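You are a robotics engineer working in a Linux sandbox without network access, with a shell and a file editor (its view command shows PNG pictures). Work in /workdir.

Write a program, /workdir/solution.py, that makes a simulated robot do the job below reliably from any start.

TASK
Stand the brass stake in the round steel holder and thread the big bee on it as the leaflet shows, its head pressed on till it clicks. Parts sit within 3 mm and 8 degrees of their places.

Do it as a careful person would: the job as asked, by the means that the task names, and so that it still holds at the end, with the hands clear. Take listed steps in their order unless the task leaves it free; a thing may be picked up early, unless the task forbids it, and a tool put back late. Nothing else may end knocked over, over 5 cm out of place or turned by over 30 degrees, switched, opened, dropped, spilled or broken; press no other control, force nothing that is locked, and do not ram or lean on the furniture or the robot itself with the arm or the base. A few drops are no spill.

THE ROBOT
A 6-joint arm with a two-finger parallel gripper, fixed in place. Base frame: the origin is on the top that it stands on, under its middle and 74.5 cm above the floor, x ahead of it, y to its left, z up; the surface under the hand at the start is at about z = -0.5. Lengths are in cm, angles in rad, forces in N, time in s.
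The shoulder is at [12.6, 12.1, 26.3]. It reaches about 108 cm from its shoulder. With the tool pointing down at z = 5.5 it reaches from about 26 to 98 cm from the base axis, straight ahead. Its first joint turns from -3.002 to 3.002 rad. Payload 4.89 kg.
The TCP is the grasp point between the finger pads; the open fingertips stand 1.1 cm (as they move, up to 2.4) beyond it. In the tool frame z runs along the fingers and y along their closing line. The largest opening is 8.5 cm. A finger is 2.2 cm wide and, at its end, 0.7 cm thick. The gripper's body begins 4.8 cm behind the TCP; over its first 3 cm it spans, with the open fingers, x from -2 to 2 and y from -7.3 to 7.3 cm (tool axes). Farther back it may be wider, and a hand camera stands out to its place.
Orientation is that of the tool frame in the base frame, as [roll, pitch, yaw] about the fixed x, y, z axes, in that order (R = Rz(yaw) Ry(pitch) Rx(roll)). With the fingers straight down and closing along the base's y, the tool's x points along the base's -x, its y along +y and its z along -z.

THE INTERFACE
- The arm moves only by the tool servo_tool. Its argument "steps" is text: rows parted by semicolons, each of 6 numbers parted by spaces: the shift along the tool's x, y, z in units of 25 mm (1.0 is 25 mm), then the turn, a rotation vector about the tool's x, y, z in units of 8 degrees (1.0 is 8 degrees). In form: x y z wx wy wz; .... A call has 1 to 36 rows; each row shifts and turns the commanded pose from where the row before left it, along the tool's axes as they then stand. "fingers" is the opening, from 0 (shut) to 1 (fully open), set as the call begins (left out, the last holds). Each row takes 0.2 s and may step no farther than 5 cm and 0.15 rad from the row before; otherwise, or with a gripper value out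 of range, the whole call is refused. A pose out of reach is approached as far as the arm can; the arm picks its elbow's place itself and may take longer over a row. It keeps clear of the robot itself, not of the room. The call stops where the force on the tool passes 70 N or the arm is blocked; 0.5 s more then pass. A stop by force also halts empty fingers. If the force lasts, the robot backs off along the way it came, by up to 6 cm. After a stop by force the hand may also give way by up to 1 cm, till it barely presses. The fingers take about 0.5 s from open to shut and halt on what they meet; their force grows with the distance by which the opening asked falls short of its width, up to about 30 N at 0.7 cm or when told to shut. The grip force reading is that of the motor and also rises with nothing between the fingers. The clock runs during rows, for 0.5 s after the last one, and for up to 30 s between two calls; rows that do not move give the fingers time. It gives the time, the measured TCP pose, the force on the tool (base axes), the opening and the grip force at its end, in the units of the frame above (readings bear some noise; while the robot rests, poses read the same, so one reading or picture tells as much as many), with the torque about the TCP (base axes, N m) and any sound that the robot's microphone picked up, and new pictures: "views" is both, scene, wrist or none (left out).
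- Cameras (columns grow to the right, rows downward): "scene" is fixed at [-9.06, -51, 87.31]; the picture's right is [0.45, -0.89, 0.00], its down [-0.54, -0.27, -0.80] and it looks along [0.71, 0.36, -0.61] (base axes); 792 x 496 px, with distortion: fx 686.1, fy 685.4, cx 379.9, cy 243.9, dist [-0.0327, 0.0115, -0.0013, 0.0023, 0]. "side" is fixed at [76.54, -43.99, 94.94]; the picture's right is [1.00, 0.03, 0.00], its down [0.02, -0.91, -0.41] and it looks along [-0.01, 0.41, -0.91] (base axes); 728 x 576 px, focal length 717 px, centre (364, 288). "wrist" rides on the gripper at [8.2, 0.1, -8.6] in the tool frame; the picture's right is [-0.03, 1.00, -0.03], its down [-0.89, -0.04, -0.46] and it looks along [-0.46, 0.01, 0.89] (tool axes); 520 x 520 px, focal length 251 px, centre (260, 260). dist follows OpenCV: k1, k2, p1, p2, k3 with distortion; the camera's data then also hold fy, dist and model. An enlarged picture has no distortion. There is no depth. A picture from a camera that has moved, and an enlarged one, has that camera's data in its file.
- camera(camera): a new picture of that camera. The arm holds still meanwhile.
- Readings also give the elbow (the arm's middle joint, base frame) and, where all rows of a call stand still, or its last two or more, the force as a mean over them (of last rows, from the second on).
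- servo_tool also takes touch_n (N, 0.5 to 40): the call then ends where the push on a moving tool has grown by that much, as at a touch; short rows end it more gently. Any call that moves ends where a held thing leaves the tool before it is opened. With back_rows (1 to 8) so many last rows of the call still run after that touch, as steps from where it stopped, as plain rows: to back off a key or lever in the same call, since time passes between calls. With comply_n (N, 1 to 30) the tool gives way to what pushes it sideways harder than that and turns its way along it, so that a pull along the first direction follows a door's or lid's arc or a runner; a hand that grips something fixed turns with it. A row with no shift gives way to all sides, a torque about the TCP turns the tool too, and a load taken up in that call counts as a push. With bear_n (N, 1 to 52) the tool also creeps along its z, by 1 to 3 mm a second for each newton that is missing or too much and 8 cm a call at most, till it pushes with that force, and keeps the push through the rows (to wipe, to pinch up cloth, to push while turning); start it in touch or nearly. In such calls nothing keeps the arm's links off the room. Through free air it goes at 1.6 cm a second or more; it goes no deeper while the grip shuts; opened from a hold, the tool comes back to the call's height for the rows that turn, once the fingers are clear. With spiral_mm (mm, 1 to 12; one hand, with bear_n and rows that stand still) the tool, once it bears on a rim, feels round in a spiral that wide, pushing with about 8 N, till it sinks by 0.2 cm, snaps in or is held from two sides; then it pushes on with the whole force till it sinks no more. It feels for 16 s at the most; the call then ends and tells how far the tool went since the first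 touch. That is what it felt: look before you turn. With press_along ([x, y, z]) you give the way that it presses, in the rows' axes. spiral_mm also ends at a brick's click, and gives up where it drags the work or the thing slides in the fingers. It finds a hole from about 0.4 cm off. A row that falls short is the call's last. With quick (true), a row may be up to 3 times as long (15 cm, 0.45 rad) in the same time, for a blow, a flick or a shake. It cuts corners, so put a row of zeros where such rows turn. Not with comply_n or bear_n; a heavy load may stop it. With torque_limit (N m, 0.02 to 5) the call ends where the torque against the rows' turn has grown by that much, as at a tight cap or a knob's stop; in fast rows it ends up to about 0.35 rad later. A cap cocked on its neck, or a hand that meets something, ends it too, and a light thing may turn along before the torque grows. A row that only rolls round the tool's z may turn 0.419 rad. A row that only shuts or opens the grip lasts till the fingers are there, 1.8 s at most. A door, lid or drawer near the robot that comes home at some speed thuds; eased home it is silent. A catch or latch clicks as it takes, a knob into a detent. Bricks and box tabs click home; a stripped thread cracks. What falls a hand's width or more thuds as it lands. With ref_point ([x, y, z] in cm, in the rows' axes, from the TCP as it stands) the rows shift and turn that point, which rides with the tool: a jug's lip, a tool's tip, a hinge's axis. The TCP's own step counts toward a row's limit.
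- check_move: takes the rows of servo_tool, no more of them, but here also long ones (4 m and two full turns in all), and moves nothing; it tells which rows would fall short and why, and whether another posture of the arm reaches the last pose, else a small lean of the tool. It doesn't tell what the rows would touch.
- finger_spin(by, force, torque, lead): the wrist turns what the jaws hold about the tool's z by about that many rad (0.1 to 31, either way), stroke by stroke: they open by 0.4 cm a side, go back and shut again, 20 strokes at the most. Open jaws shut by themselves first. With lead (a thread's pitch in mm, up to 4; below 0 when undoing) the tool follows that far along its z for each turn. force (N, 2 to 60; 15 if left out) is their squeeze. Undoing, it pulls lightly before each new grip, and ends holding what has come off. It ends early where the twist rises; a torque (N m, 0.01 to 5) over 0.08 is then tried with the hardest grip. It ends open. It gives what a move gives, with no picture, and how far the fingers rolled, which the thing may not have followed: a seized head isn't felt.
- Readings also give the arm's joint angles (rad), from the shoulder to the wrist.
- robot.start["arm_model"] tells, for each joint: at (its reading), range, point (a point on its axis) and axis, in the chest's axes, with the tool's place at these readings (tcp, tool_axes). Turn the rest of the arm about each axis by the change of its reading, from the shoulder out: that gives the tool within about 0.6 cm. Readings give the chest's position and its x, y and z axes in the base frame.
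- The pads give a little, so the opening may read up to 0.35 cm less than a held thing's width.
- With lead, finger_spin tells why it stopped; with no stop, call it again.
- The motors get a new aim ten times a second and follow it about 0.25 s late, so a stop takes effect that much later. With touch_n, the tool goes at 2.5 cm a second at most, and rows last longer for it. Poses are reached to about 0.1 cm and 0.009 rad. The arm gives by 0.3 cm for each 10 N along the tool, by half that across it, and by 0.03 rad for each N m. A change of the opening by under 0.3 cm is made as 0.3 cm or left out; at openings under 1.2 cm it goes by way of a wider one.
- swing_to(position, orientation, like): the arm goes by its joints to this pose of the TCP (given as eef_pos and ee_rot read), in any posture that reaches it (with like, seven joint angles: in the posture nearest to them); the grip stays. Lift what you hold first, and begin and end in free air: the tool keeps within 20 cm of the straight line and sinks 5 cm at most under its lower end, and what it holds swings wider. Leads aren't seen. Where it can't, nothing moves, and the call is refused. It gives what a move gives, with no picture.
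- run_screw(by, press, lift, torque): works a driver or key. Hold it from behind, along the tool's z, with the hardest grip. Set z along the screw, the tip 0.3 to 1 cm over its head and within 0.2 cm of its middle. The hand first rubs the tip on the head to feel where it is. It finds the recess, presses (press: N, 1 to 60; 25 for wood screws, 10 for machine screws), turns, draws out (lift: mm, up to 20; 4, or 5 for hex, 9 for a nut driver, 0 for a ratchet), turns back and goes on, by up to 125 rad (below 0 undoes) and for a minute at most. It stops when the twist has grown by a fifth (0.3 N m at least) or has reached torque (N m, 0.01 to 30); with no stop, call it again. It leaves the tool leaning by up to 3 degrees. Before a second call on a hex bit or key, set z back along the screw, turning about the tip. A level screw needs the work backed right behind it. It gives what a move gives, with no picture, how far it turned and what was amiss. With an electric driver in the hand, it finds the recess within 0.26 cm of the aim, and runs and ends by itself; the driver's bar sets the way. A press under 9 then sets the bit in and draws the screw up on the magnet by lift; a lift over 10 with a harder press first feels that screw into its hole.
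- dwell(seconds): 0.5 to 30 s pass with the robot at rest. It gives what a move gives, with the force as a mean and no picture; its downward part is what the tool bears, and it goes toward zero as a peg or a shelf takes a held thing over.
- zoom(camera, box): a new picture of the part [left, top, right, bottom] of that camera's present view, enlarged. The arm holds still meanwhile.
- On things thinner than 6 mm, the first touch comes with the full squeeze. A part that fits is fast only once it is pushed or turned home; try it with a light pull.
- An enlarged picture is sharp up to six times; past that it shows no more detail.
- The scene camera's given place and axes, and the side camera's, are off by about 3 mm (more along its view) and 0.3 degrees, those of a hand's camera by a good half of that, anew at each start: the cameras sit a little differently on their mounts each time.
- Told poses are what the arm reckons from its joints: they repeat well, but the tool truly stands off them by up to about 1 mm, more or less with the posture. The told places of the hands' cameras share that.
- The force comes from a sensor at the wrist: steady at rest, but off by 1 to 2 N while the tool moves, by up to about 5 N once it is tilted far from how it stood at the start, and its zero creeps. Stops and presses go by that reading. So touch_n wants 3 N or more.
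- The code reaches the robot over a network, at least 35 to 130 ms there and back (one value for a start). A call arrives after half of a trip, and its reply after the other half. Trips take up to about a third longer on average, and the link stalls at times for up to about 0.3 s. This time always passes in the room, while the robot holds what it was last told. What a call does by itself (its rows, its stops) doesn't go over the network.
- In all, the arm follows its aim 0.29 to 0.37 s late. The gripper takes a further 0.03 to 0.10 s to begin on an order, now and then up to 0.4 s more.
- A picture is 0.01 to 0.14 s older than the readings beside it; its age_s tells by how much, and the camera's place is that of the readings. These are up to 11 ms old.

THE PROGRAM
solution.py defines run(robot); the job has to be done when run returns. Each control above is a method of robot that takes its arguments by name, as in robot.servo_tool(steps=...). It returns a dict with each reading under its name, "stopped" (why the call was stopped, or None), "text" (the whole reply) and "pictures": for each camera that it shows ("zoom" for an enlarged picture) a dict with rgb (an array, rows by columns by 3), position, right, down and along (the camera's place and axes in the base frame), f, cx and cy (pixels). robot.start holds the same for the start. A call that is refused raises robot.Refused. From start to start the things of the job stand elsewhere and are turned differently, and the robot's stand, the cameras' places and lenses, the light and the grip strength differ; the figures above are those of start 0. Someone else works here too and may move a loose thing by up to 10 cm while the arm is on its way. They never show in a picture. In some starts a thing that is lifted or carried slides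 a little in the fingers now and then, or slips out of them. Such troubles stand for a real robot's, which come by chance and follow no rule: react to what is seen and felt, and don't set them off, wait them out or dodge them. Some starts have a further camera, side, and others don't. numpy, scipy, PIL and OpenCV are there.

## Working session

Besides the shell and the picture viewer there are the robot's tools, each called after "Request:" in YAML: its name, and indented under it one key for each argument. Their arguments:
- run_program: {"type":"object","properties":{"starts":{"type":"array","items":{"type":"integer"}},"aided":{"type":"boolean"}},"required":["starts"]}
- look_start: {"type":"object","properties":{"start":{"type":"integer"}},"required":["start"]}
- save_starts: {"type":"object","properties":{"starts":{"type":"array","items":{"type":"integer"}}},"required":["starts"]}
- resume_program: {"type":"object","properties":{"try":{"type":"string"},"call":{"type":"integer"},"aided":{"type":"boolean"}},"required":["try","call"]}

Start 0 reads:
clock: 0.0
eef_pos: [54.0, -10.93, 30.72]
ee_rot: [3.141, 0.0, -3.141]
wrist_force: [0.0, 0.0, 0.0]
moment: [0.0, 0.0, 0.0]
grip_width: 8.51
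grasp_force: 0.1
joint angles: [-0.499, 0.016, 0.0, 1.916, 1.934, 1.571, -0.501]
elbow: [6.9, 0.29, 68.8]
chest position: [0.01, -0.01, 26.31]
chest axes: [[1.0, 0.0, 0.0], [0.0, 1.0, 0.0], [0.0, 0.0, 1.0]]
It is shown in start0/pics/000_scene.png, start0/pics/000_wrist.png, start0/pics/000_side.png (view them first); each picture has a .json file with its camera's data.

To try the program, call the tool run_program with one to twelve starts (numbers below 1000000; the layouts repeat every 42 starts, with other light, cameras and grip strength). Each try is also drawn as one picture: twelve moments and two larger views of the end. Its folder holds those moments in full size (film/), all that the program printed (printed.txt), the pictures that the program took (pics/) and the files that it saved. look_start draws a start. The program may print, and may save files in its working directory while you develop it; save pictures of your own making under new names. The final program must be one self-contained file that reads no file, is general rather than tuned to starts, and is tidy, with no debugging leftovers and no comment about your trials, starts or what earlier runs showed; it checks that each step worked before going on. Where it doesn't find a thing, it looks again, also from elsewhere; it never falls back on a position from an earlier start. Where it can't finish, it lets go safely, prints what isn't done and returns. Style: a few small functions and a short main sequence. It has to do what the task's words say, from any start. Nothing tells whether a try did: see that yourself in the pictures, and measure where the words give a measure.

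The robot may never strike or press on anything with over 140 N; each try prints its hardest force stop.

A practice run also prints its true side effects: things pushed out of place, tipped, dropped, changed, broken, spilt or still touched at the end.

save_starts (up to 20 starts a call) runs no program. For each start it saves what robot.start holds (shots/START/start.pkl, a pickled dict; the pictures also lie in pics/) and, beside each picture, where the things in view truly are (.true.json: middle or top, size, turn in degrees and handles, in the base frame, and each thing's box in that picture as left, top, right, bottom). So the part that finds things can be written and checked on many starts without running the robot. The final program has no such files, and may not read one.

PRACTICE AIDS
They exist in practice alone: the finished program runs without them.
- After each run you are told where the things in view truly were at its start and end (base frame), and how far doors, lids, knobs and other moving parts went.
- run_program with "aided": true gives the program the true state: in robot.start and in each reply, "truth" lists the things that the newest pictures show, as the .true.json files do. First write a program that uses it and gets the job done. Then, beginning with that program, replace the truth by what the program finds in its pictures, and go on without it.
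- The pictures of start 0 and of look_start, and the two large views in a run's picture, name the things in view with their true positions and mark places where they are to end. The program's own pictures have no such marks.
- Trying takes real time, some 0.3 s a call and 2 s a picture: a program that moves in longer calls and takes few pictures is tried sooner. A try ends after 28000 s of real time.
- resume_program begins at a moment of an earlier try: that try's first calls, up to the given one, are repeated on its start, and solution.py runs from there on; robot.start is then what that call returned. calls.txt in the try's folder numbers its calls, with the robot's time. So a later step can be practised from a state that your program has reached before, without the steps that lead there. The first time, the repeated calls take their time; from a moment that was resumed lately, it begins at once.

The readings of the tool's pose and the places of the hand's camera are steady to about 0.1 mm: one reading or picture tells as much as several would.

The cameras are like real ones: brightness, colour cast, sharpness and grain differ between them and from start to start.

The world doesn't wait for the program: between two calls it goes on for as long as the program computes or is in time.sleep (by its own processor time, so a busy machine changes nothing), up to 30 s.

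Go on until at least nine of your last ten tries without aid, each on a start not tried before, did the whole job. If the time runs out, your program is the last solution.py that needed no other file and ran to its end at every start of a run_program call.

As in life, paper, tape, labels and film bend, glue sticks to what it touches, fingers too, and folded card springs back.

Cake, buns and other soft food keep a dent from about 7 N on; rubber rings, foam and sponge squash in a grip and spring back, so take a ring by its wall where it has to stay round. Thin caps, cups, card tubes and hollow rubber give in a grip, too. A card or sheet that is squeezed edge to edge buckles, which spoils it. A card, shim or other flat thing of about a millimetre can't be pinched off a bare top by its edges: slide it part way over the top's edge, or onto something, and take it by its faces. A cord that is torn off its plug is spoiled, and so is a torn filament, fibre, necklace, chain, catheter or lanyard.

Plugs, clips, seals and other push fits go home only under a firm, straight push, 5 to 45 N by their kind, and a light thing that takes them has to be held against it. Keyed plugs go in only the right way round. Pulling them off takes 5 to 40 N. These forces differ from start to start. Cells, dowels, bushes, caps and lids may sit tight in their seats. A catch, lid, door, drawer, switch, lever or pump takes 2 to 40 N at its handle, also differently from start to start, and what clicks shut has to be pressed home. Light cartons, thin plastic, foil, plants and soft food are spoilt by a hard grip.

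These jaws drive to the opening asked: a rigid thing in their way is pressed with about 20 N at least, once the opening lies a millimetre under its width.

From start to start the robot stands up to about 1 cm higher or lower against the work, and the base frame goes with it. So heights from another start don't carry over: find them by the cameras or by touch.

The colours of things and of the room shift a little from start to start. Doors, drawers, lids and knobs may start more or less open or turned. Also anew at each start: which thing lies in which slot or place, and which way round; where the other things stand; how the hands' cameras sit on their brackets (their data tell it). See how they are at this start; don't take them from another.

```bash
cd /workdir; ls -laR . | head -50; for f in start0/pics/*.json; do echo $f; cat $f; echo; done; nproc; free -g
```

```text
.:
total 16
drwxr-xr-x  4 agent agent 4096 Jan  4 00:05 .
drwxr-xr-x 22 root  root  4096 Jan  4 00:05 ..
drwxr-xr-x  2 agent agent 4096 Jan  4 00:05 pics
drwxr-xr-x  3 agent agent 4096 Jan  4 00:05 start0

./pics:
total 8
drwxr-xr-x 2 agent agent 4096 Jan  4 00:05 .
drwxr-xr-x 4 agent agent 4096 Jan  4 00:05 ..

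./start0:
total 12
drwxr-xr-x 3 agent agent 4096 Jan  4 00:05 .
drwxr-xr-x 4 agent agent 4096 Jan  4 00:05 ..
drwxr-xr-x 2 agent agent 4096 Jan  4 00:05 pics

./start0/pics:
total 1512
drwxr-xr-x 2 agent agent   4096 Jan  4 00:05 .
drwxr-xr-x 3 agent agent   4096 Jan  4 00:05 ..
-rw-r--r-- 1 agent agent    272 Jan  1  1970 000_scene.json
-rw-r--r-- 1 agent agent 520488 Jan  1  1970 000_scene.png
-rw-r--r-- 1 agent agent    194 Jan  1  1970 000_side.json
-rw-r--r-- 1 agent agent 568220 Jan  1  1970 000_side.png
-rw-r--r-- 1 agent agent    196 Jan  1  1970 000_wrist.json
-rw-r--r-- 1 agent agent 433773 Jan  1  1970 000_wrist.png
start0/pics/000_scene.json
{"position": [-9.06, -51.0, 87.31], "right": [0.4497, -0.8932, 0.0], "down": [-0.5405, -0.2722, -0.7961], "along": [0.711, 0.358, -0.6052], "f": 686.1, "cx": 379.9, "cy": 243.9, "fy": 685.4, "dist": [-0.0327, 0.0115, -0.0013, 0.0023, 0], "model": "radial", "age_s": 0.023}
start0/pics/000_side.json
{"position": [76.54, -43.99, 94.94], "right": [0.9997, 0.0263, 0.0], "down": [0.024, -0.9115, -0.4106], "along": [-0.0108, 0.4104, -0.9118], "f": 717.1, "cx": 364.0, "cy": 288.0, "age_s": 0.046}
start0/pics/000_wrist.json
{"position": [45.93, -10.83, 39.39], "right": [0.0365, 0.9988, 0.0309], "down": [0.8885, -0.0465, 0.4566], "along": [0.4575, 0.0107, -0.8891], "f": 251.2, "cx": 260.0, "cy": 260.0, "age_s": 0.047}
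2
               total        used        free      shared  buff/cache   available
Mem:               3           0           3           0           0           3
Swap:              0           0           0
```

View /workdir/start0/pics/000_scene.png

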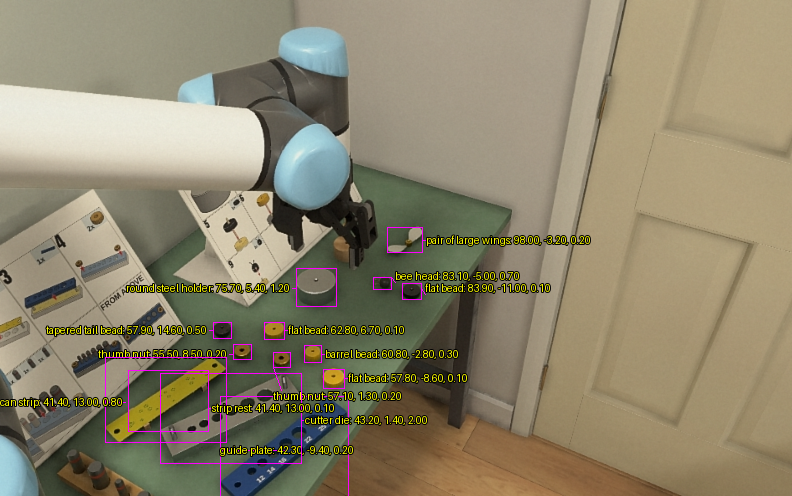

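View /workdir/start0/pics/000_wrist.png

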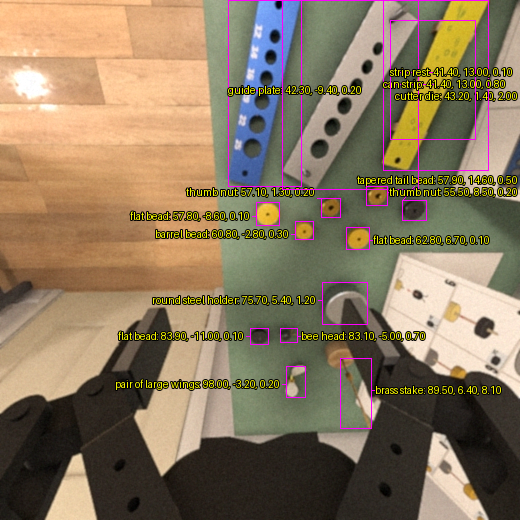

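View /workdir/start0/pics/000_side.png

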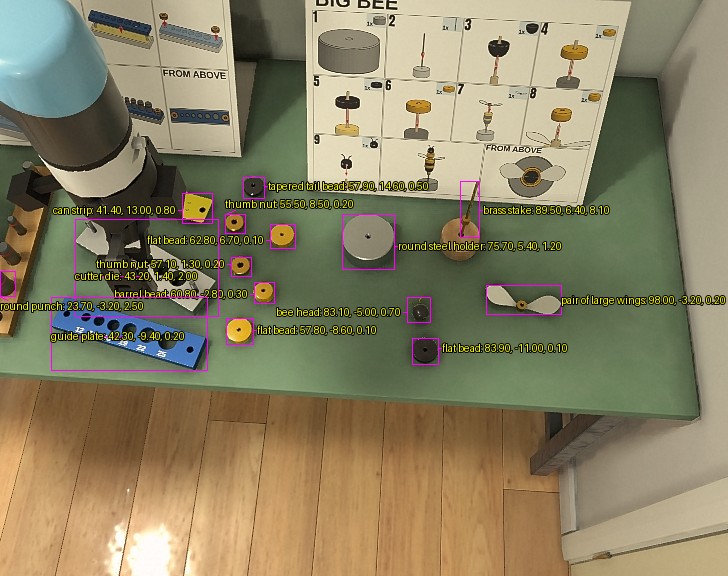

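Request:
save_starts:
  starts: [0,1,2,3,4,5,6,7,8,9,10,11,12,13,14,15,16,17,18,19]

```text
shots/0: start.pkl, pics/000_scene.true.json, pics/000_wrist.true.json, pics/000_side.true.json
shots/1: start.pkl, pics/000_scene.true.json, pics/000_wrist.true.json, pics/000_side.true.json
shots/2: start.pkl, pics/000_scene.true.json, pics/000_wrist.true.json, pics/000_side.true.json
shots/3: start.pkl, pics/000_scene.true.json, pics/000_wrist.true.json, pics/000_side.true.json
shots/4: start.pkl, pics/000_scene.true.json, pics/000_wrist.true.json, pics/000_side.true.json
shots/5: start.pkl, pics/000_scene.true.json, pics/000_wrist.true.json, pics/000_side.true.json
shots/6: start.pkl, pics/000_scene.true.json, pics/000_wrist.true.json, pics/000_side.true.json
shots/7: start.pkl, pics/000_scene.true.json, pics/000_wrist.true.json, pics/000_side.true.json
shots/8: start.pkl, pics/000_scene.true.json, pics/000_wrist.true.json, pics/000_side.true.json
shots/9: start.pkl, pics/000_scene.true.json, pics/000_wrist.true.json, pics/000_side.true.json
shots/10: start.pkl, pics/000_scene.true.json, pics/000_wrist.true.json, pics/000_side.true.json
shots/11: start.pkl, pics/000_scene.true.json, pics/000_wrist.true.json, pics/000_side.true.json
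shots/12: start.pkl, pics/000_scene.true.json, pics/000_wrist.true.json, pics/000_side.true.json
shots/13: start.pkl, pics/000_scene.true.json, pics/000_wrist.true.json, pics/000_side.true.json
shots/14: start.pkl, pics/000_scene.true.json, pics/000_wrist.true.json, pics/000_side.true.json
shots/15: start.pkl, pics/000_scene.true.json, pics/000_wrist.true.json, pics/000_side.true.json
shots/16: start.pkl, pics/000_scene.true.json, pics/000_wrist.true.json, pics/000_side.true.json
shots/17: start.pkl, pics/000_scene.true.json, pics/000_wrist.true.json, pics/000_side.true.json
shots/18: start.pkl, pics/000_scene.true.json, pics/000_wrist.true.json, pics/000_side.true.json
shots/19: start.pkl, pics/000_scene.true.json, pics/000_wrist.true.json, pics/000_side.true.json
```

```bash
cd /workdir; ls -R shots | head -40; cat shots/0/pics/*side.true.json; python3 -c "import sys,cv2,scipy,numpy;print(sys.version,cv2.__version__,scipy.__version__,numpy.__version__)"; pip list 2>/dev/null
```

```text
shots:
0
1
10
11
12
13
14
15
16
17
18
19
2
3
4
5
6
7
8
9

shots/0:
pics
start.pkl

shots/0/pics:
000_scene.json
000_scene.png
000_scene.true.json
000_side.json
000_side.png
000_side.true.json
000_wrist.json
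000_wrist.png
000_wrist.true.json

shots/1:
pics
start.pkl
{"time_s": 0.0, "things": [{"name": "round steel holder", "centre": [75.7, 5.4, 1.2], "size": [7.6, 7.6, 3.4], "yaw": -69.0, "tilt": 0, "foot_top_z": [-0.5, 2.9], "box": [342, 214, 394, 269]}, {"name": "brass stake", "centre": [89.5, 6.4, 8.1], "size": [1.2, 1.2, 16.0], "yaw": -31.0, "tilt": 3, "foot_top_z": [0.1, 16.1], "box": [460, 181, 479, 237]}, {"name": "tapered tail bead", "centre": [57.9, 14.6, 0.5], "size": [3.2, 3.2, 2.0], "yaw": 52.0, "tilt": 0, "foot_top_z": [-0.5, 1.5], "box": [243, 177, 264, 198]}, {"name": "flat bead", "centre": [62.8, 6.7, 0.1], "size": [3.6, 3.6, 1.1], "yaw": 123.0, "tilt": 0, "foot_top_z": [-0.5, 0.6], "box": [270, 224, 295, 248]}, {"name": "flat bead", "centre": [83.9, -11.0, 0.1], "size": [3.6, 3.6, 1.1], "yaw": 144.0, "tilt": 0, "foot_top_z": [-0.5, 0.6], "box": [412, 338, 438, 364]}, {"name": "flat bead", "centre": [57.8, -8.6, 0.1], "size": [3.6, 3.6, 1.1], "yaw": 143.0, "tilt": 0, "foot_top_z": [-0.5, 0.6], "box": [226, 318, 253, 344]}, {"name": "pair of large wings", "centre": [98.0, -3.2, 0.2], "size": [10.9, 3.0, 1.3], "yaw": -11.0, "tilt": 0, "foot_top_z": [-0.5, 0.8], "box": [486, 285, 561, 314]}, {"name": "barrel bead", "centre": [60.8, -2.8, 0.3], "size": [2.9, 2.9, 1.6], "yaw": 103.0, "tilt": 0, "foot_top_z": [-0.5, 1.1], "box": [254, 282, 274, 303]}, {"name": "bee head", "centre": [83.1, -5.0, 0.7], "size": [2.4, 2.4, 3.4], "yaw": -157.0, "tilt": 90, "foot_top_z": [-0.5, 1.9], "box": [407, 297, 430, 322]}, {"name": "guide plate", "centre": [42.3, -9.4, 0.2], "size": [21.6, 4.6, 1.4], "yaw": -15.0, "tilt": 0, "foot_top_z": [-0.5, 0.9], "box": [51, 297, 207, 370]}, {"name": "thumb nut", "centre": [57.1, 1.3, 0.2], "size": [2.8, 2.8, 1.4], "yaw": 98.0, "tilt": 0, "foot_top_z":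 [-0.5, 0.9], "box": [231, 257, 251, 276]}, {"name": "cutter die", "centre": [43.2, 1.4, 2.0], "size": [21.6, 5.6, 5.0], "yaw": -30.0, "tilt": 0, "foot_top_z": [-0.5, 4.5], "box": [75, 219, 218, 316]}, {"name": "thumb nut", "centre": [55.5, 8.5, 0.2], "size": [2.8, 2.8, 1.4], "yaw": 97.0, "tilt": 0, "foot_top_z": [-0.5, 0.9], "box": [225, 214, 245, 233]}, {"name": "can strip", "centre": [41.4, 13.0, 0.8], "size": [20.6, 4.2, 0.1], "yaw": -15.0, "tilt": 0, "foot_top_z": [0.7, 0.8], "box": [182, 193, 212, 223]}, {"name": "strip rest", "centre": [41.4, 13.0, 0.1], "size": [12.0, 4.8, 1.2], "yaw": -15.0, "tilt": 0, "foot_top_z": [-0.5, 0.7]}, {"name": "round punch", "centre": [23.7, -3.2, 2.5], "size": [2.5, 2.5, 5.0], "yaw": -2.0, "tilt": 0, "foot_top_z": [0.0, 5.0], "box": [0, 271, 15, 296]}]}3.13.15 (main, Aug  5 2026, 12:25:43) [GCC 15.3.0] 4.12.0 1.16.1 2.3.5
```

Request:
save_starts:
  starts: [20,21,22,23,24,25,26,27,28,29,30,31,32,33,34,35,36,37,38,39]

```text
shots/20: start.pkl, pics/000_scene.true.json, pics/000_wrist.true.json, pics/000_side.true.json
shots/21: start.pkl, pics/000_scene.true.json, pics/000_wrist.true.json, pics/000_side.true.json
shots/22: start.pkl, pics/000_scene.true.json, pics/000_wrist.true.json, pics/000_side.true.json
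shots/23: start.pkl, pics/000_scene.true.json, pics/000_wrist.true.json, pics/000_side.true.json
shots/24: start.pkl, pics/000_scene.true.json, pics/000_wrist.true.json, pics/000_side.true.json
shots/25: start.pkl, pics/000_scene.true.json, pics/000_wrist.true.json, pics/000_side.true.json
shots/26: start.pkl, pics/000_scene.true.json, pics/000_wrist.true.json, pics/000_side.true.json
shots/27: start.pkl, pics/000_scene.true.json, pics/000_wrist.true.json, pics/000_side.true.json
shots/28: start.pkl, pics/000_scene.true.json, pics/000_wrist.true.json, pics/000_side.true.json
shots/29: start.pkl, pics/000_scene.true.json, pics/000_wrist.true.json, pics/000_side.true.json
shots/30: start.pkl, pics/000_scene.true.json, pics/000_wrist.true.json, pics/000_side.true.json
shots/31: start.pkl, pics/000_scene.true.json, pics/000_wrist.true.json, pics/000_side.true.json
shots/32: start.pkl, pics/000_scene.true.json, pics/000_wrist.true.json, pics/000_side.true.json
shots/33: start.pkl, pics/000_scene.true.json, pics/000_wrist.true.json, pics/000_side.true.json
shots/34: start.pkl, pics/000_scene.true.json, pics/000_wrist.true.json, pics/000_side.true.json
shots/35: start.pkl, pics/000_scene.true.json, pics/000_wrist.true.json, pics/000_side.true.json
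shots/36: start.pkl, pics/000_scene.true.json, pics/000_wrist.true.json, pics/000_side.true.json
shots/37: start.pkl, pics/000_scene.true.json, pics/000_wrist.true.json, pics/000_side.true.json
shots/38: start.pkl, pics/000_scene.true.json, pics/000_wrist.true.json, pics/000_side.true.json
shots/39: start.pkl, pics/000_scene.true.json, pics/000_wrist.true.json, pics/000_side.true.json
```

```bash
cd /workdir; cat > /tmp/a.py <<'E'
import pickle,json,glob,numpy as np,cv2
d=pickle.load(open('shots/0/start.pkl','rb'))
for k,v in d.items():
    if k=='pictures':
        for c,p in v.items(): print(c,{a:(b if a!='rgb' else b.shape) for a,b in p.items()})
    else: print(k,v)
for s in range(20):
    T={}
    for f in glob.glob(f'shots/{s}/pics/*.true.json'):
        for t in json.load(open(f))['things']:
            T[(t['name'],tuple(t['centre']))]=t
    d=pickle.load(open(f'shots/{s}/start.pkl','rb'))
    print('---',s,d['eef_pos'],d['ee_rot'],[ (c,p['position']) for c,p in d['pictures'].items()])
    if s<6:
      for k in sorted(T):
        t=T[k];print('  ',t['name'],t['centre'],t['size'],t['yaw'],t['tilt'],t['foot_top_z'])
E
python3 /tmp/a.py
```

```text
stopped None
text clock: 0.0
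eef_pos: [54.0, -10.93, 30.72]
ee_rot: [3.141, 0.0, -3.141]
wrist_force: [0.0, 0.0, 0.0]
moment: [0.0, 0.0, 0.0]
grip_width: 8.51
grasp_force: 0.1
joint angles: [-0.499, 0.016, 0.0, 1.916, 1.934, 1.571, -0.501]
elbow: [6.9, 0.29, 68.8]
chest position: [0.01, -0.01, 26.31]
chest axes: [[1.0, 0.0, 0.0], [0.0, 1.0, 0.0], [0.0, 0.0, 1.0]]
clock 0.0
eef_pos [54.0, -10.93, 30.72]
ee_rot [3.141, 0.0, -3.141]
wrist_force [0.0, 0.0, 0.0]
moment [0.0, 0.0, 0.0]
grip_width 8.51
grasp_force 0.1
joint angles [-0.499, 0.016, 0.0, 1.916, 1.934, 1.571, -0.501]
elbow [6.9, 0.29, 68.8]
chest position [0.01, -0.01, 26.31]
chest axes [[1.0, 0.0, 0.0], [0.0, 1.0, 0.0], [0.0, 0.0, 1.0]]
scene {'position': array([ -9.06, -51.  ,  87.31]), 'right': array([ 0.4497, -0.8932,  0.    ]), 'down': array([-0.5405, -0.2722, -0.7961]), 'along': array([ 0.711 ,  0.358 , -0.6052]), 'f': 686.1, 'cx': 379.9, 'cy': 243.9, 'fy': 685.4, 'dist': array([-0.0327,  0.0115, -0.0013,  0.0023,  0.    ]), 'model': 'radial', 'age_s': 0.023, 'rgb': (496, 792, 3)}
wrist {'position': array([ 45.93, -10.83,  39.39]), 'right': array([0.0365, 0.9988, 0.0309]), 'down': array([ 0.8885, -0.0465,  0.4566]), 'along': array([ 0.4575,  0.0107, -0.8891]), 'f': 251.2, 'cx': 260.0, 'cy': 260.0, 'age_s': 0.047, 'rgb': (520, 520, 3)}
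side {'position': array([ 76.54, -43.99,  94.94]), 'right': array([0.9997, 0.0263, 0.    ]), 'down': array([ 0.024 , -0.9115, -0.4106]), 'along': array([-0.0108,  0.4104, -0.9118]), 'f': 717.1, 'cx': 364.0, 'cy': 288.0, 'age_s': 0.046, 'rgb': (576, 728, 3)}
arm_model {'at': [-0.49934, 0.01606, 0.0, 1.91637, 1.9333, 1.57062, -0.50021], 'range': [[-2.96706, 2.96706], [-1.65806, 1.95477], [0.0, 0.0], [0.03491, 2.86234], [-1.15192, 4.76475], [-2.96706, 2.96706], [-3.05433, 3.05433]], 'point': [[6.0, 0.0, 0.0], [12.61, 12.11, 0.0], [12.61, 12.11, 0.0], [6.94, 0.29, 42.5], [39.12, -17.27, 28.63], [45.2, -6.12, 28.63], [53.99, -10.91, 18.64]], 'axis': [[0.0, 0.0, 1.0], [0.4789, 0.8779, 0.0], [0.0, 0.0, 0.0], [0.4789, 0.8779, 0.0], [-0.4789, -0.8779, 0.0], [-0.8779, 0.4789, -0.0008], [0.0008, -0.0002, -1.0]], 'slides': [False, False, False, False, False, False, False], 'tcp': [54.0, -10.92, 4.43], 'tool_axes': [[-1.0, -0.0008, -0.0008], [-0.0008, 1.0, -0.0002], [0.0008, -0.0002, -1.0]]}
--- 0 [54.0, -10.93, 30.72] [3.141, 0.0, -3.141] [('scene', array([ -9.06, -51.  ,  87.31])), ('wrist', array([ 45.93, -10.83,  39.39])), ('side', array([ 76.54, -43.99,  94.94]))]
   barrel bead [60.8, -2.8, 0.3] [2.9, 2.9, 1.6] 103.0 0 [-0.5, 1.1]
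   bee head [83.1, -5.0, 0.7] [2.4, 2.4, 3.4] -157.0 90 [-0.5, 1.9]
   brass stake [89.5, 6.4, 8.1] [1.2, 1.2, 16.0] -31.0 3 [0.1, 16.1]
   can strip [41.4, 13.0, 0.8] [20.6, 4.2, 0.1] -15.0 0 [0.7, 0.8]
   cutter die [43.2, 1.4, 2.0] [21.6, 5.6, 5.0] -30.0 0 [-0.5, 4.5]
   flat bead [57.8, -8.6, 0.1] [3.6, 3.6, 1.1] 143.0 0 [-0.5, 0.6]
   flat bead [62.8, 6.7, 0.1] [3.6, 3.6, 1.1] 123.0 0 [-0.5, 0.6]
   flat bead [83.9, -11.0, 0.1] [3.6, 3.6, 1.1] 144.0 0 [-0.5, 0.6]
   guide plate [42.3, -9.4, 0.2] [21.6, 4.6, 1.4] -15.0 0 [-0.5, 0.9]
   pair of large wings [98.0, -3.2, 0.2] [10.9, 3.0, 1.3] -11.0 0 [-0.5, 0.8]
   round punch [23.7, -3.2, 2.5] [2.5, 2.5, 5.0] -2.0 0 [0.0, 5.0]
   round steel holder [75.7, 5.4, 1.2] [7.6, 7.6, 3.4] -69.0 0 [-0.5, 2.9]
   strip rest [41.4, 13.0, 0.1] [12.0, 4.8, 1.2] -15.0 0 [-0.5, 0.7]
   tapered tail bead [57.9, 14.6, 0.5] [3.2, 3.2, 2.0] 52.0 0 [-0.5, 1.5]
   thumb nut [55.5, 8.5, 0.2] [2.8, 2.8, 1.4] 97.0 0 [-0.5, 0.9]
   thumb nut [57.1, 1.3, 0.2] [2.8, 2.8, 1.4] 98.0 0 [-0.5, 0.9]
--- 1 [54.53, 24.31, 33.79] [3.142, 0.0, 3.14] [('scene', array([ -9.07, -34.95, 109.31])), ('wrist', array([46.51, 24.05, 42.16])), ('side', array([ 78.78, -42.93, 102.59]))]
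   barrel bead [90.5, -5.6, 0.4] [2.9, 2.9, 1.6] -137.0 0 [-0.4, 1.2]
   bee head [68.9, -22.0, 0.8] [2.4, 2.4, 3.4] -13.0 90 [-0.6, 2.2]
   bee leaflet [83.6, 13.7, 12.9] [42.0, 19.3, 26.5] -13.0 0 [-0.4, 26.1]
   brass stake [80.8, -14.4, 8.2] [1.2, 1.2, 16.0] 6.0 1 [0.2, 16.2]
   can strip [43.2, 7.3, 0.9] [20.6, 4.2, 0.1] -1.0 0 [0.8, 0.9]
   cutter leaflet [37.3, 25.5, 12.9] [42.0, 19.3, 26.5] -12.0 0 [-0.4, 26.1]
   flat bead [60.3, -4.7, 0.2] [3.6, 3.6, 1.1] 84.0 0 [-0.4, 0.7]
   flat bead [61.2, 3.4, 0.2] [3.6, 3.6, 1.1] -90.0 0 [-0.4, 0.7]
   flat bead [88.1, -23.5, 0.2] [3.6, 3.6, 1.1] 120.0 0 [-0.4, 0.7]
   pair of large wings [57.0, -16.5, 0.2] [10.9, 3.0, 1.3] -19.0 0 [-0.4, 0.9]
   round steel holder [74.0, -5.9, 1.3] [7.6, 7.6, 3.4] 64.0 0 [-0.4, 3.0]
   strip rest [43.2, 7.3, 0.2] [12.0, 4.8, 1.2] -1.0 0 [-0.4, 0.8]
   tapered tail bead [97.7, -13.7, 0.6] [3.2, 3.2, 2.0] 137.0 0 [-0.4, 1.6]
   thumb nut [54.0, -3.1, 0.3] [2.8, 2.8, 1.4] 61.0 0 [-0.4, 1.0]
--- 2 [0.27, -61.9, 31.59] [-3.14, 0.0, -3.14] [('scene', array([-70.05,  32.99,  98.82])), ('wrist', array([ -7.46, -62.41,  40.21])), ('side', array([-12.26, -82.3 ,  98.22]))]
   barrel bead [2.5, -89.2, 0.4] [2.9, 2.9, 1.6] -55.0 0 [-0.4, 1.2]
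   bee head [10.7, -70.2, 0.8] [2.4, 2.4, 3.4] -107.0 90 [-0.4, 2.0]
   brass stake [8.1, -85.7, 8.2] [1.2, 1.2, 16.0] -58.0 1 [0.2, 16.2]
   can strip [18.1, -45.5, 0.9] [20.6, 4.2, 0.1] -88.0 0 [0.8, 0.9]
   cutter die [9.0, -45.8, 2.1] [21.6, 5.6, 5.0] -86.0 0 [-0.4, 4.6]
   flat bead [15.8, -73.0, 0.2] [3.6, 3.6, 1.1] -172.0 0 [-0.4, 0.7]
   flat bead [22.6, -65.4, 0.2] [3.6, 3.6, 1.1] -166.0 0 [-0.4, 0.7]
   flat bead [23.4, -88.5, 0.2] [3.6, 3.6, 1.1] -43.0 0 [-0.4, 0.7]
   guide plate [-2.9, -46.3, 0.3] [21.6, 4.6, 1.4] -88.0 0 [-0.4, 1.0]
   pair of large wings [12.8, -77.9, 0.3] [10.9, 3.0, 1.3] 0.0 0 [-0.4, 0.9]
   round steel holder [-1.9, -71.7, 1.3] [7.6, 7.6, 3.4] 120.0 0 [-0.4, 3.0]
   strip rest [18.1, -45.5, 0.2] [12.0, 4.8, 1.2] -88.0 0 [-0.4, 0.8]
   tapered tail bead [-2.3, -91.6, 0.6] [3.2, 3.2, 2.0] 94.0 0 [-0.4, 1.6]
   thumb nut [1.1, -60.7, 0.3] [2.8, 2.8, 1.4] 6.0 0 [-0.4, 1.0]
   thumb nut [13.0, -63.6, 0.3] [2.8, 2.8, 1.4] -13.0 0 [-0.4, 1.0]
   wooden stake rest [8.0, -85.9, 1.1] [5.6, 5.6, 3.0] -55.0 0 [-0.4, 2.6]
--- 3 [55.06, 16.11, 25.3] [-3.142, 0.0, -3.141] [('scene', array([ 12.25, -58.16,  94.08])), ('wrist', array([47.44, 15.91, 33.97])), ('side', array([ 72.65, -13.36, 100.58]))]
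   barrel bead [89.8, 21.3, 0.6] [2.9, 2.9, 1.6] -6.0 0 [-0.2, 1.4]
   bee head [53.4, 23.8, 1.0] [2.4, 2.4, 3.4] 154.0 90 [-0.2, 2.2]
   brass stake [84.5, 24.3, 8.4] [1.2, 1.2, 16.0] -19.0 2 [0.3, 16.4]
   can strip [37.9, 23.2, 1.0] [20.6, 4.2, 0.1] 3.0 0 [1.0, 1.0]
   cutter die [40.1, 13.0, 2.3] [21.6, 5.6, 5.0] 2.0 0 [-0.2, 4.8]
   cutter leaflet [29.9, 37.9, 13.0] [42.0, 19.3, 26.5] 7.0 0 [-0.2, 26.3]
   flat bead [58.6, 29.4, 0.3] [3.6, 3.6, 1.1] 140.0 0 [-0.2, 0.9]
   flat bead [67.7, 19.0, 0.3] [3.6, 3.6, 1.1] -30.0 0 [-0.2, 0.9]
   flat bead [69.5, 25.3, 0.3] [3.6, 3.6, 1.1] 41.0 0 [-0.2, 0.9]
   guide plate [43.8, 1.2, 0.5] [21.6, 4.6, 1.4] 21.0 0 [-0.2, 1.2]
   pair of large wings [74.3, 11.2, 0.4] [10.9, 3.0, 1.3] -3.0 0 [-0.2, 1.0]
   round steel holder [60.8, 0.9, 1.5] [7.6, 7.6, 3.4] -84.0 0 [-0.2, 3.2]
   strip rest [37.9, 23.2, 0.4] [12.0, 4.8, 1.2] 3.0 0 [-0.2, 1.0]
   tapered tail bead [75.8, 23.4, 0.8] [3.2, 3.2, 2.0] 83.0 0 [-0.2, 1.8]
   thumb nut [56.7, 9.1, 0.5] [2.8, 2.8, 1.4] 97.0 0 [-0.2, 1.2]
   thumb nut [59.5, 13.8, 0.5] [2.8, 2.8, 1.4] 48.0 0 [-0.2, 1.2]
--- 4 [56.36, 2.19, 24.34] [3.142, -0.002, 3.14] [('scene', array([ 32.97, -52.93,  64.17])), ('wrist', array([48.85,  1.94, 33.03])), ('side', array([ 92.12, -29.57,  96.18]))]
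   barrel bead [67.3, 15.1, 0.4] [2.9, 2.9, 1.6] 163.0 0 [-0.4, 1.2]
   bee head [74.8, 1.8, 0.8] [2.4, 2.4, 3.4] 115.0 90 [-0.4, 2.0]
   brass stake [91.9, 15.3, 8.2] [1.2, 1.2, 16.0] -51.0 2 [0.2, 16.3]
   can strip [48.3, 17.5, 0.9] [20.6, 4.2, 0.1] 15.0 0 [0.8, 0.9]
   cutter die [44.8, 7.4, 2.1] [21.6, 5.6, 5.0] 1.0 0 [-0.4, 4.6]
   flat bead [85.4, 3.3, 0.2] [3.6, 3.6, 1.1] 1.0 0 [-0.4, 0.7]
   flat bead [100.4, 15.1, 0.2] [3.6, 3.6, 1.1] 147.0 0 [-0.4, 0.7]
   flat bead [103.0, 3.1, 0.2] [3.6, 3.6, 1.1] 30.0 0 [-0.4, 0.7]
   guide plate [45.9, -5.4, 0.3] [21.6, 4.6, 1.4] -4.0 0 [-0.4, 1.0]
   pair of large wings [87.5, -4.8, 0.3] [10.9, 3.0, 1.3] -162.0 0 [-0.4, 0.9]
   round punch [29.2, 2.1, 2.6] [1.9, 1.9, 5.0] 1.0 0 [0.1, 5.1]
   round steel holder [81.4, 14.3, 1.3] [7.6, 7.6, 3.4] -37.0 0 [-0.4, 3.0]
   strip rest [48.3, 17.5, 0.2] [12.0, 4.8, 1.2] 15.0 0 [-0.4, 0.8]
   tapered tail bead [66.8, 1.0, 0.6] [3.2, 3.2, 2.0] -41.0 0 [-0.4, 1.6]
   thumb nut [61.2, 5.3, 0.3] [2.8, 2.8, 1.4] 82.0 0 [-0.4, 1.0]
   thumb nut [66.1, 8.1, 0.3] [2.8, 2.8, 1.4] 89.0 0 [-0.4, 1.0]
--- 5 [54.11, 32.37, 33.63] [3.14, 0.002, -3.14] [('scene', array([ 31.7 , -20.82,  91.94])), ('wrist', array([46.86, 31.9 , 41.94])), ('side', array([ 92.38, -23.42, 106.96]))]
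   barrel bead [87.4, -9.9, 0.1] [2.9, 2.9, 1.6] -6.0 0 [-0.7, 0.9]
   bee head [107.5, 13.9, 0.5] [2.4, 2.4, 3.4] 46.0 90 [-0.7, 1.7]
   brass stake [101.6, 3.8, 7.9] [1.2, 1.2, 16.0] 4.0 1 [-0.2, 15.9]
   can strip [54.5, 15.6, 0.5] [20.6, 4.2, 0.1] -16.0 0 [0.5, 0.5]
   cutter die [57.3, 4.7, 1.8] [21.6, 5.6, 5.0] -7.0 0 [-0.7, 4.3]
   cutter leaflet [49.9, 32.9, 12.5] [42.0, 19.3, 26.5] -5.0 0 [-0.7, 25.8]
   flat bead [80.7, -7.5, -0.2] [3.6, 3.6, 1.1] -64.0 0 [-0.7, 0.4]
   flat bead [94.7, -10.4, -0.2] [3.6, 3.6, 1.1] 35.0 0 [-0.7, 0.4]
   flat bead [108.8, 2.4, -0.2] [3.6, 3.6, 1.1] 160.0 0 [-0.7, 0.4]
   pair of large wings [87.4, 2.3, -0.1] [10.9, 3.0, 1.3] -12.0 0 [-0.7, 0.5]
   round punch [38.3, 8.2, 2.3] [1.2, 1.2, 5.0] -5.0 0 [-0.2, 4.8]
   round punch [38.7, 12.7, 2.3] [2.2, 2.2, 5.0] -5.0 0 [-0.2, 4.8]
   round punch [39.0, 17.3, 2.3] [1.6, 1.6, 5.0] -5.0 0 [-0.2, 4.8]
   round steel holder [88.9, 12.3, 1.0] [7.6, 7.6, 3.4] -91.0 0 [-0.7, 2.7]
   strip rest [54.5, 15.6, -0.1] [12.0, 4.8, 1.2] -16.0 0 [-0.7, 0.5]
   tapered tail bead [78.0, 9.5, 0.3] [3.2, 3.2, 2.0] 78.0 0 [-0.7, 1.3]
--- 6 [47.48, 14.15, 29.77] [3.141, 0.0, -3.141] [('scene', array([ 39.73, -39.07,  72.9 ])), ('wrist', array([39.74, 13.7 , 38.08])), ('side', array([ 69.82, -21.59, 132.28]))]
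--- 7 [57.88, 11.33, 31.43] [-3.142, -0.002, 3.14] [('scene', array([ 13.33, -52.98,  86.14])), ('wrist', array([50.08, 11.77, 40.08])), ('side', array([ 71.8 , -11.44,  95.27]))]
--- 8 [28.67, 37.8, 28.99] [-3.141, 0.002, -3.14] [('scene', array([ 16.57, -35.82,  73.36])), ('wrist', array([20.45, 37.99, 37.6 ])), ('side', array([ 75.96,   9.13, 111.79]))]
--- 9 [59.71, 11.23, 28.42] [-3.141, 0.0, -3.142] [('scene', array([ 18.36, -31.68,  66.66])), ('wrist', array([52.51, 11.18, 36.7 ])), ('side', array([81.99, -3.41, 97.43]))]
--- 10 [57.63, 25.22, 34.47] [-3.142, -0.002, 3.14] [('scene', array([-21.76, -30.34,  93.69])), ('wrist', array([50.05, 25.31, 42.85])), ('side', array([ 86.15,   2.27, 101.99]))]
--- 11 [30.8, -37.73, 33.33] [3.141, 0.0, 3.141] [('scene', array([-19.66, -26.02,  83.53])), ('wrist', array([ 22.74, -37.74,  42.16])), ('side', array([  3.08, -95.96,  97.26]))]
--- 12 [40.19, 20.8, 31.66] [-3.141, -0.002, -3.141] [('scene', array([ 13.79, -36.71,  84.29])), ('wrist', array([32.61, 21.29, 40.44])), ('side', array([ 89.32,  -5.5 , 106.72]))]
--- 13 [45.15, 1.34, 27.48] [-3.142, 0.0, -3.14] [('scene', array([  4.12, -69.32, 103.19])), ('wrist', array([37.06,  1.31, 36.01])), ('side', array([ 76.73, -27.51, 102.28]))]
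--- 14 [48.19, -10.43, 33.46] [3.142, 0.0, 3.141] [('scene', array([-15.12, -65.97,  82.52])), ('wrist', array([ 41.01, -10.44,  41.73])), ('side', array([ 55.05, -44.98,  98.16]))]
--- 15 [40.8, 18.45, 31.39] [3.14, 0.0, -3.142] [('scene', array([ 34.89, -27.76,  86.52])), ('wrist', array([33.61, 18.08, 39.57])), ('side', array([ 73.84,  15.92, 101.74]))]
--- 16 [23.99, 46.29, 30.32] [3.141, 0.002, 3.14] [('scene', array([-26.73,  -9.22,  88.43])), ('wrist', array([16.14, 46.55, 38.72])), ('side', array([ 61.15,  80.04, 124.07]))]
--- 17 [61.79, 1.6, 30.37] [3.142, 0.0, 3.142] [('scene', array([34.18, 31.03, 78.1 ])), ('wrist', array([53.73,  1.74, 39.07])), ('side', array([ 82.94, -23.69,  94.6 ]))]
--- 18 [47.79, 20.81, 27.43] [3.141, 0.0, -3.14] [('scene', array([  9.74, -40.7 ,  73.29])), ('wrist', array([40.16, 20.23, 35.88])), ('side', array([ 88.49, -41.46,  96.83]))]
--- 19 [51.1, -5.03, 27.03] [-3.141, 0.0, -3.14] [('scene', array([ -4.75, -59.35,  77.62])), ('wrist', array([43.05, -5.14, 35.55])), ('side', array([ 88.52, -20.6 ,  94.23]))]
```

Request:
save_starts:
  starts: [40,41,42,43,44,45,46,47,84,85,1000,1001,50000,50001]

```text
shots/40: start.pkl, pics/000_scene.true.json, pics/000_wrist.true.json, pics/000_side.true.json
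shots/41: start.pkl, pics/000_scene.true.json, pics/000_wrist.true.json, pics/000_side.true.json
shots/42: start.pkl, pics/000_scene.true.json, pics/000_wrist.true.json, pics/000_side.true.json
shots/43: start.pkl, pics/000_scene.true.json, pics/000_wrist.true.json, pics/000_side.true.json
shots/44: start.pkl, pics/000_scene.true.json, pics/000_wrist.true.json, pics/000_side.true.json
shots/45: start.pkl, pics/000_scene.true.json, pics/000_wrist.true.json, pics/000_side.true.json
shots/46: start.pkl, pics/000_scene.true.json, pics/000_wrist.true.json, pics/000_side.true.json
shots/47: start.pkl, pics/000_scene.true.json, pics/000_wrist.true.json, pics/000_side.true.json
shots/84: start.pkl, pics/000_scene.true.json, pics/000_wrist.true.json, pics/000_side.true.json
shots/85: start.pkl, pics/000_scene.true.json, pics/000_wrist.true.json, pics/000_side.true.json
shots/1000: start.pkl, pics/000_scene.true.json, pics/000_wrist.true.json, pics/000_side.true.json
shots/1001: start.pkl, pics/000_scene.true.json, pics/000_wrist.true.json, pics/000_side.true.json
shots/50000: start.pkl, pics/000_scene.true.json, pics/000_wrist.true.json, pics/000_side.true.json
shots/50001: start.pkl, pics/000_scene.true.json, pics/000_wrist.true.json, pics/000_side.true.json
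```

```bash
cd /workdir; mkdir -p my; cat > /tmp/a.py <<'E'
import pickle,json,glob,numpy as np,cv2
def mont(ims,n,w,h):
    ims=[cv2.resize(i,(w,h),interpolation=cv2.INTER_AREA) for i in ims]
    while len(ims)%n: ims.append(np.zeros_like(ims[0]))
    return np.vstack([np.hstack(ims[i:i+n]) for i in range(0,len(ims),n)])
for cam in ['scene','side','wrist']:
  for a in (0,12,24):
    ims=[cv2.imread(f'shots/{s}/pics/000_{cam}.png') for s in range(a,a+12)]
    cv2.imwrite(f'my/m_{cam}_{a}.png',mont(ims,4,500,380))
E
python3 /tmp/a.py
```

```text
(no output)
```

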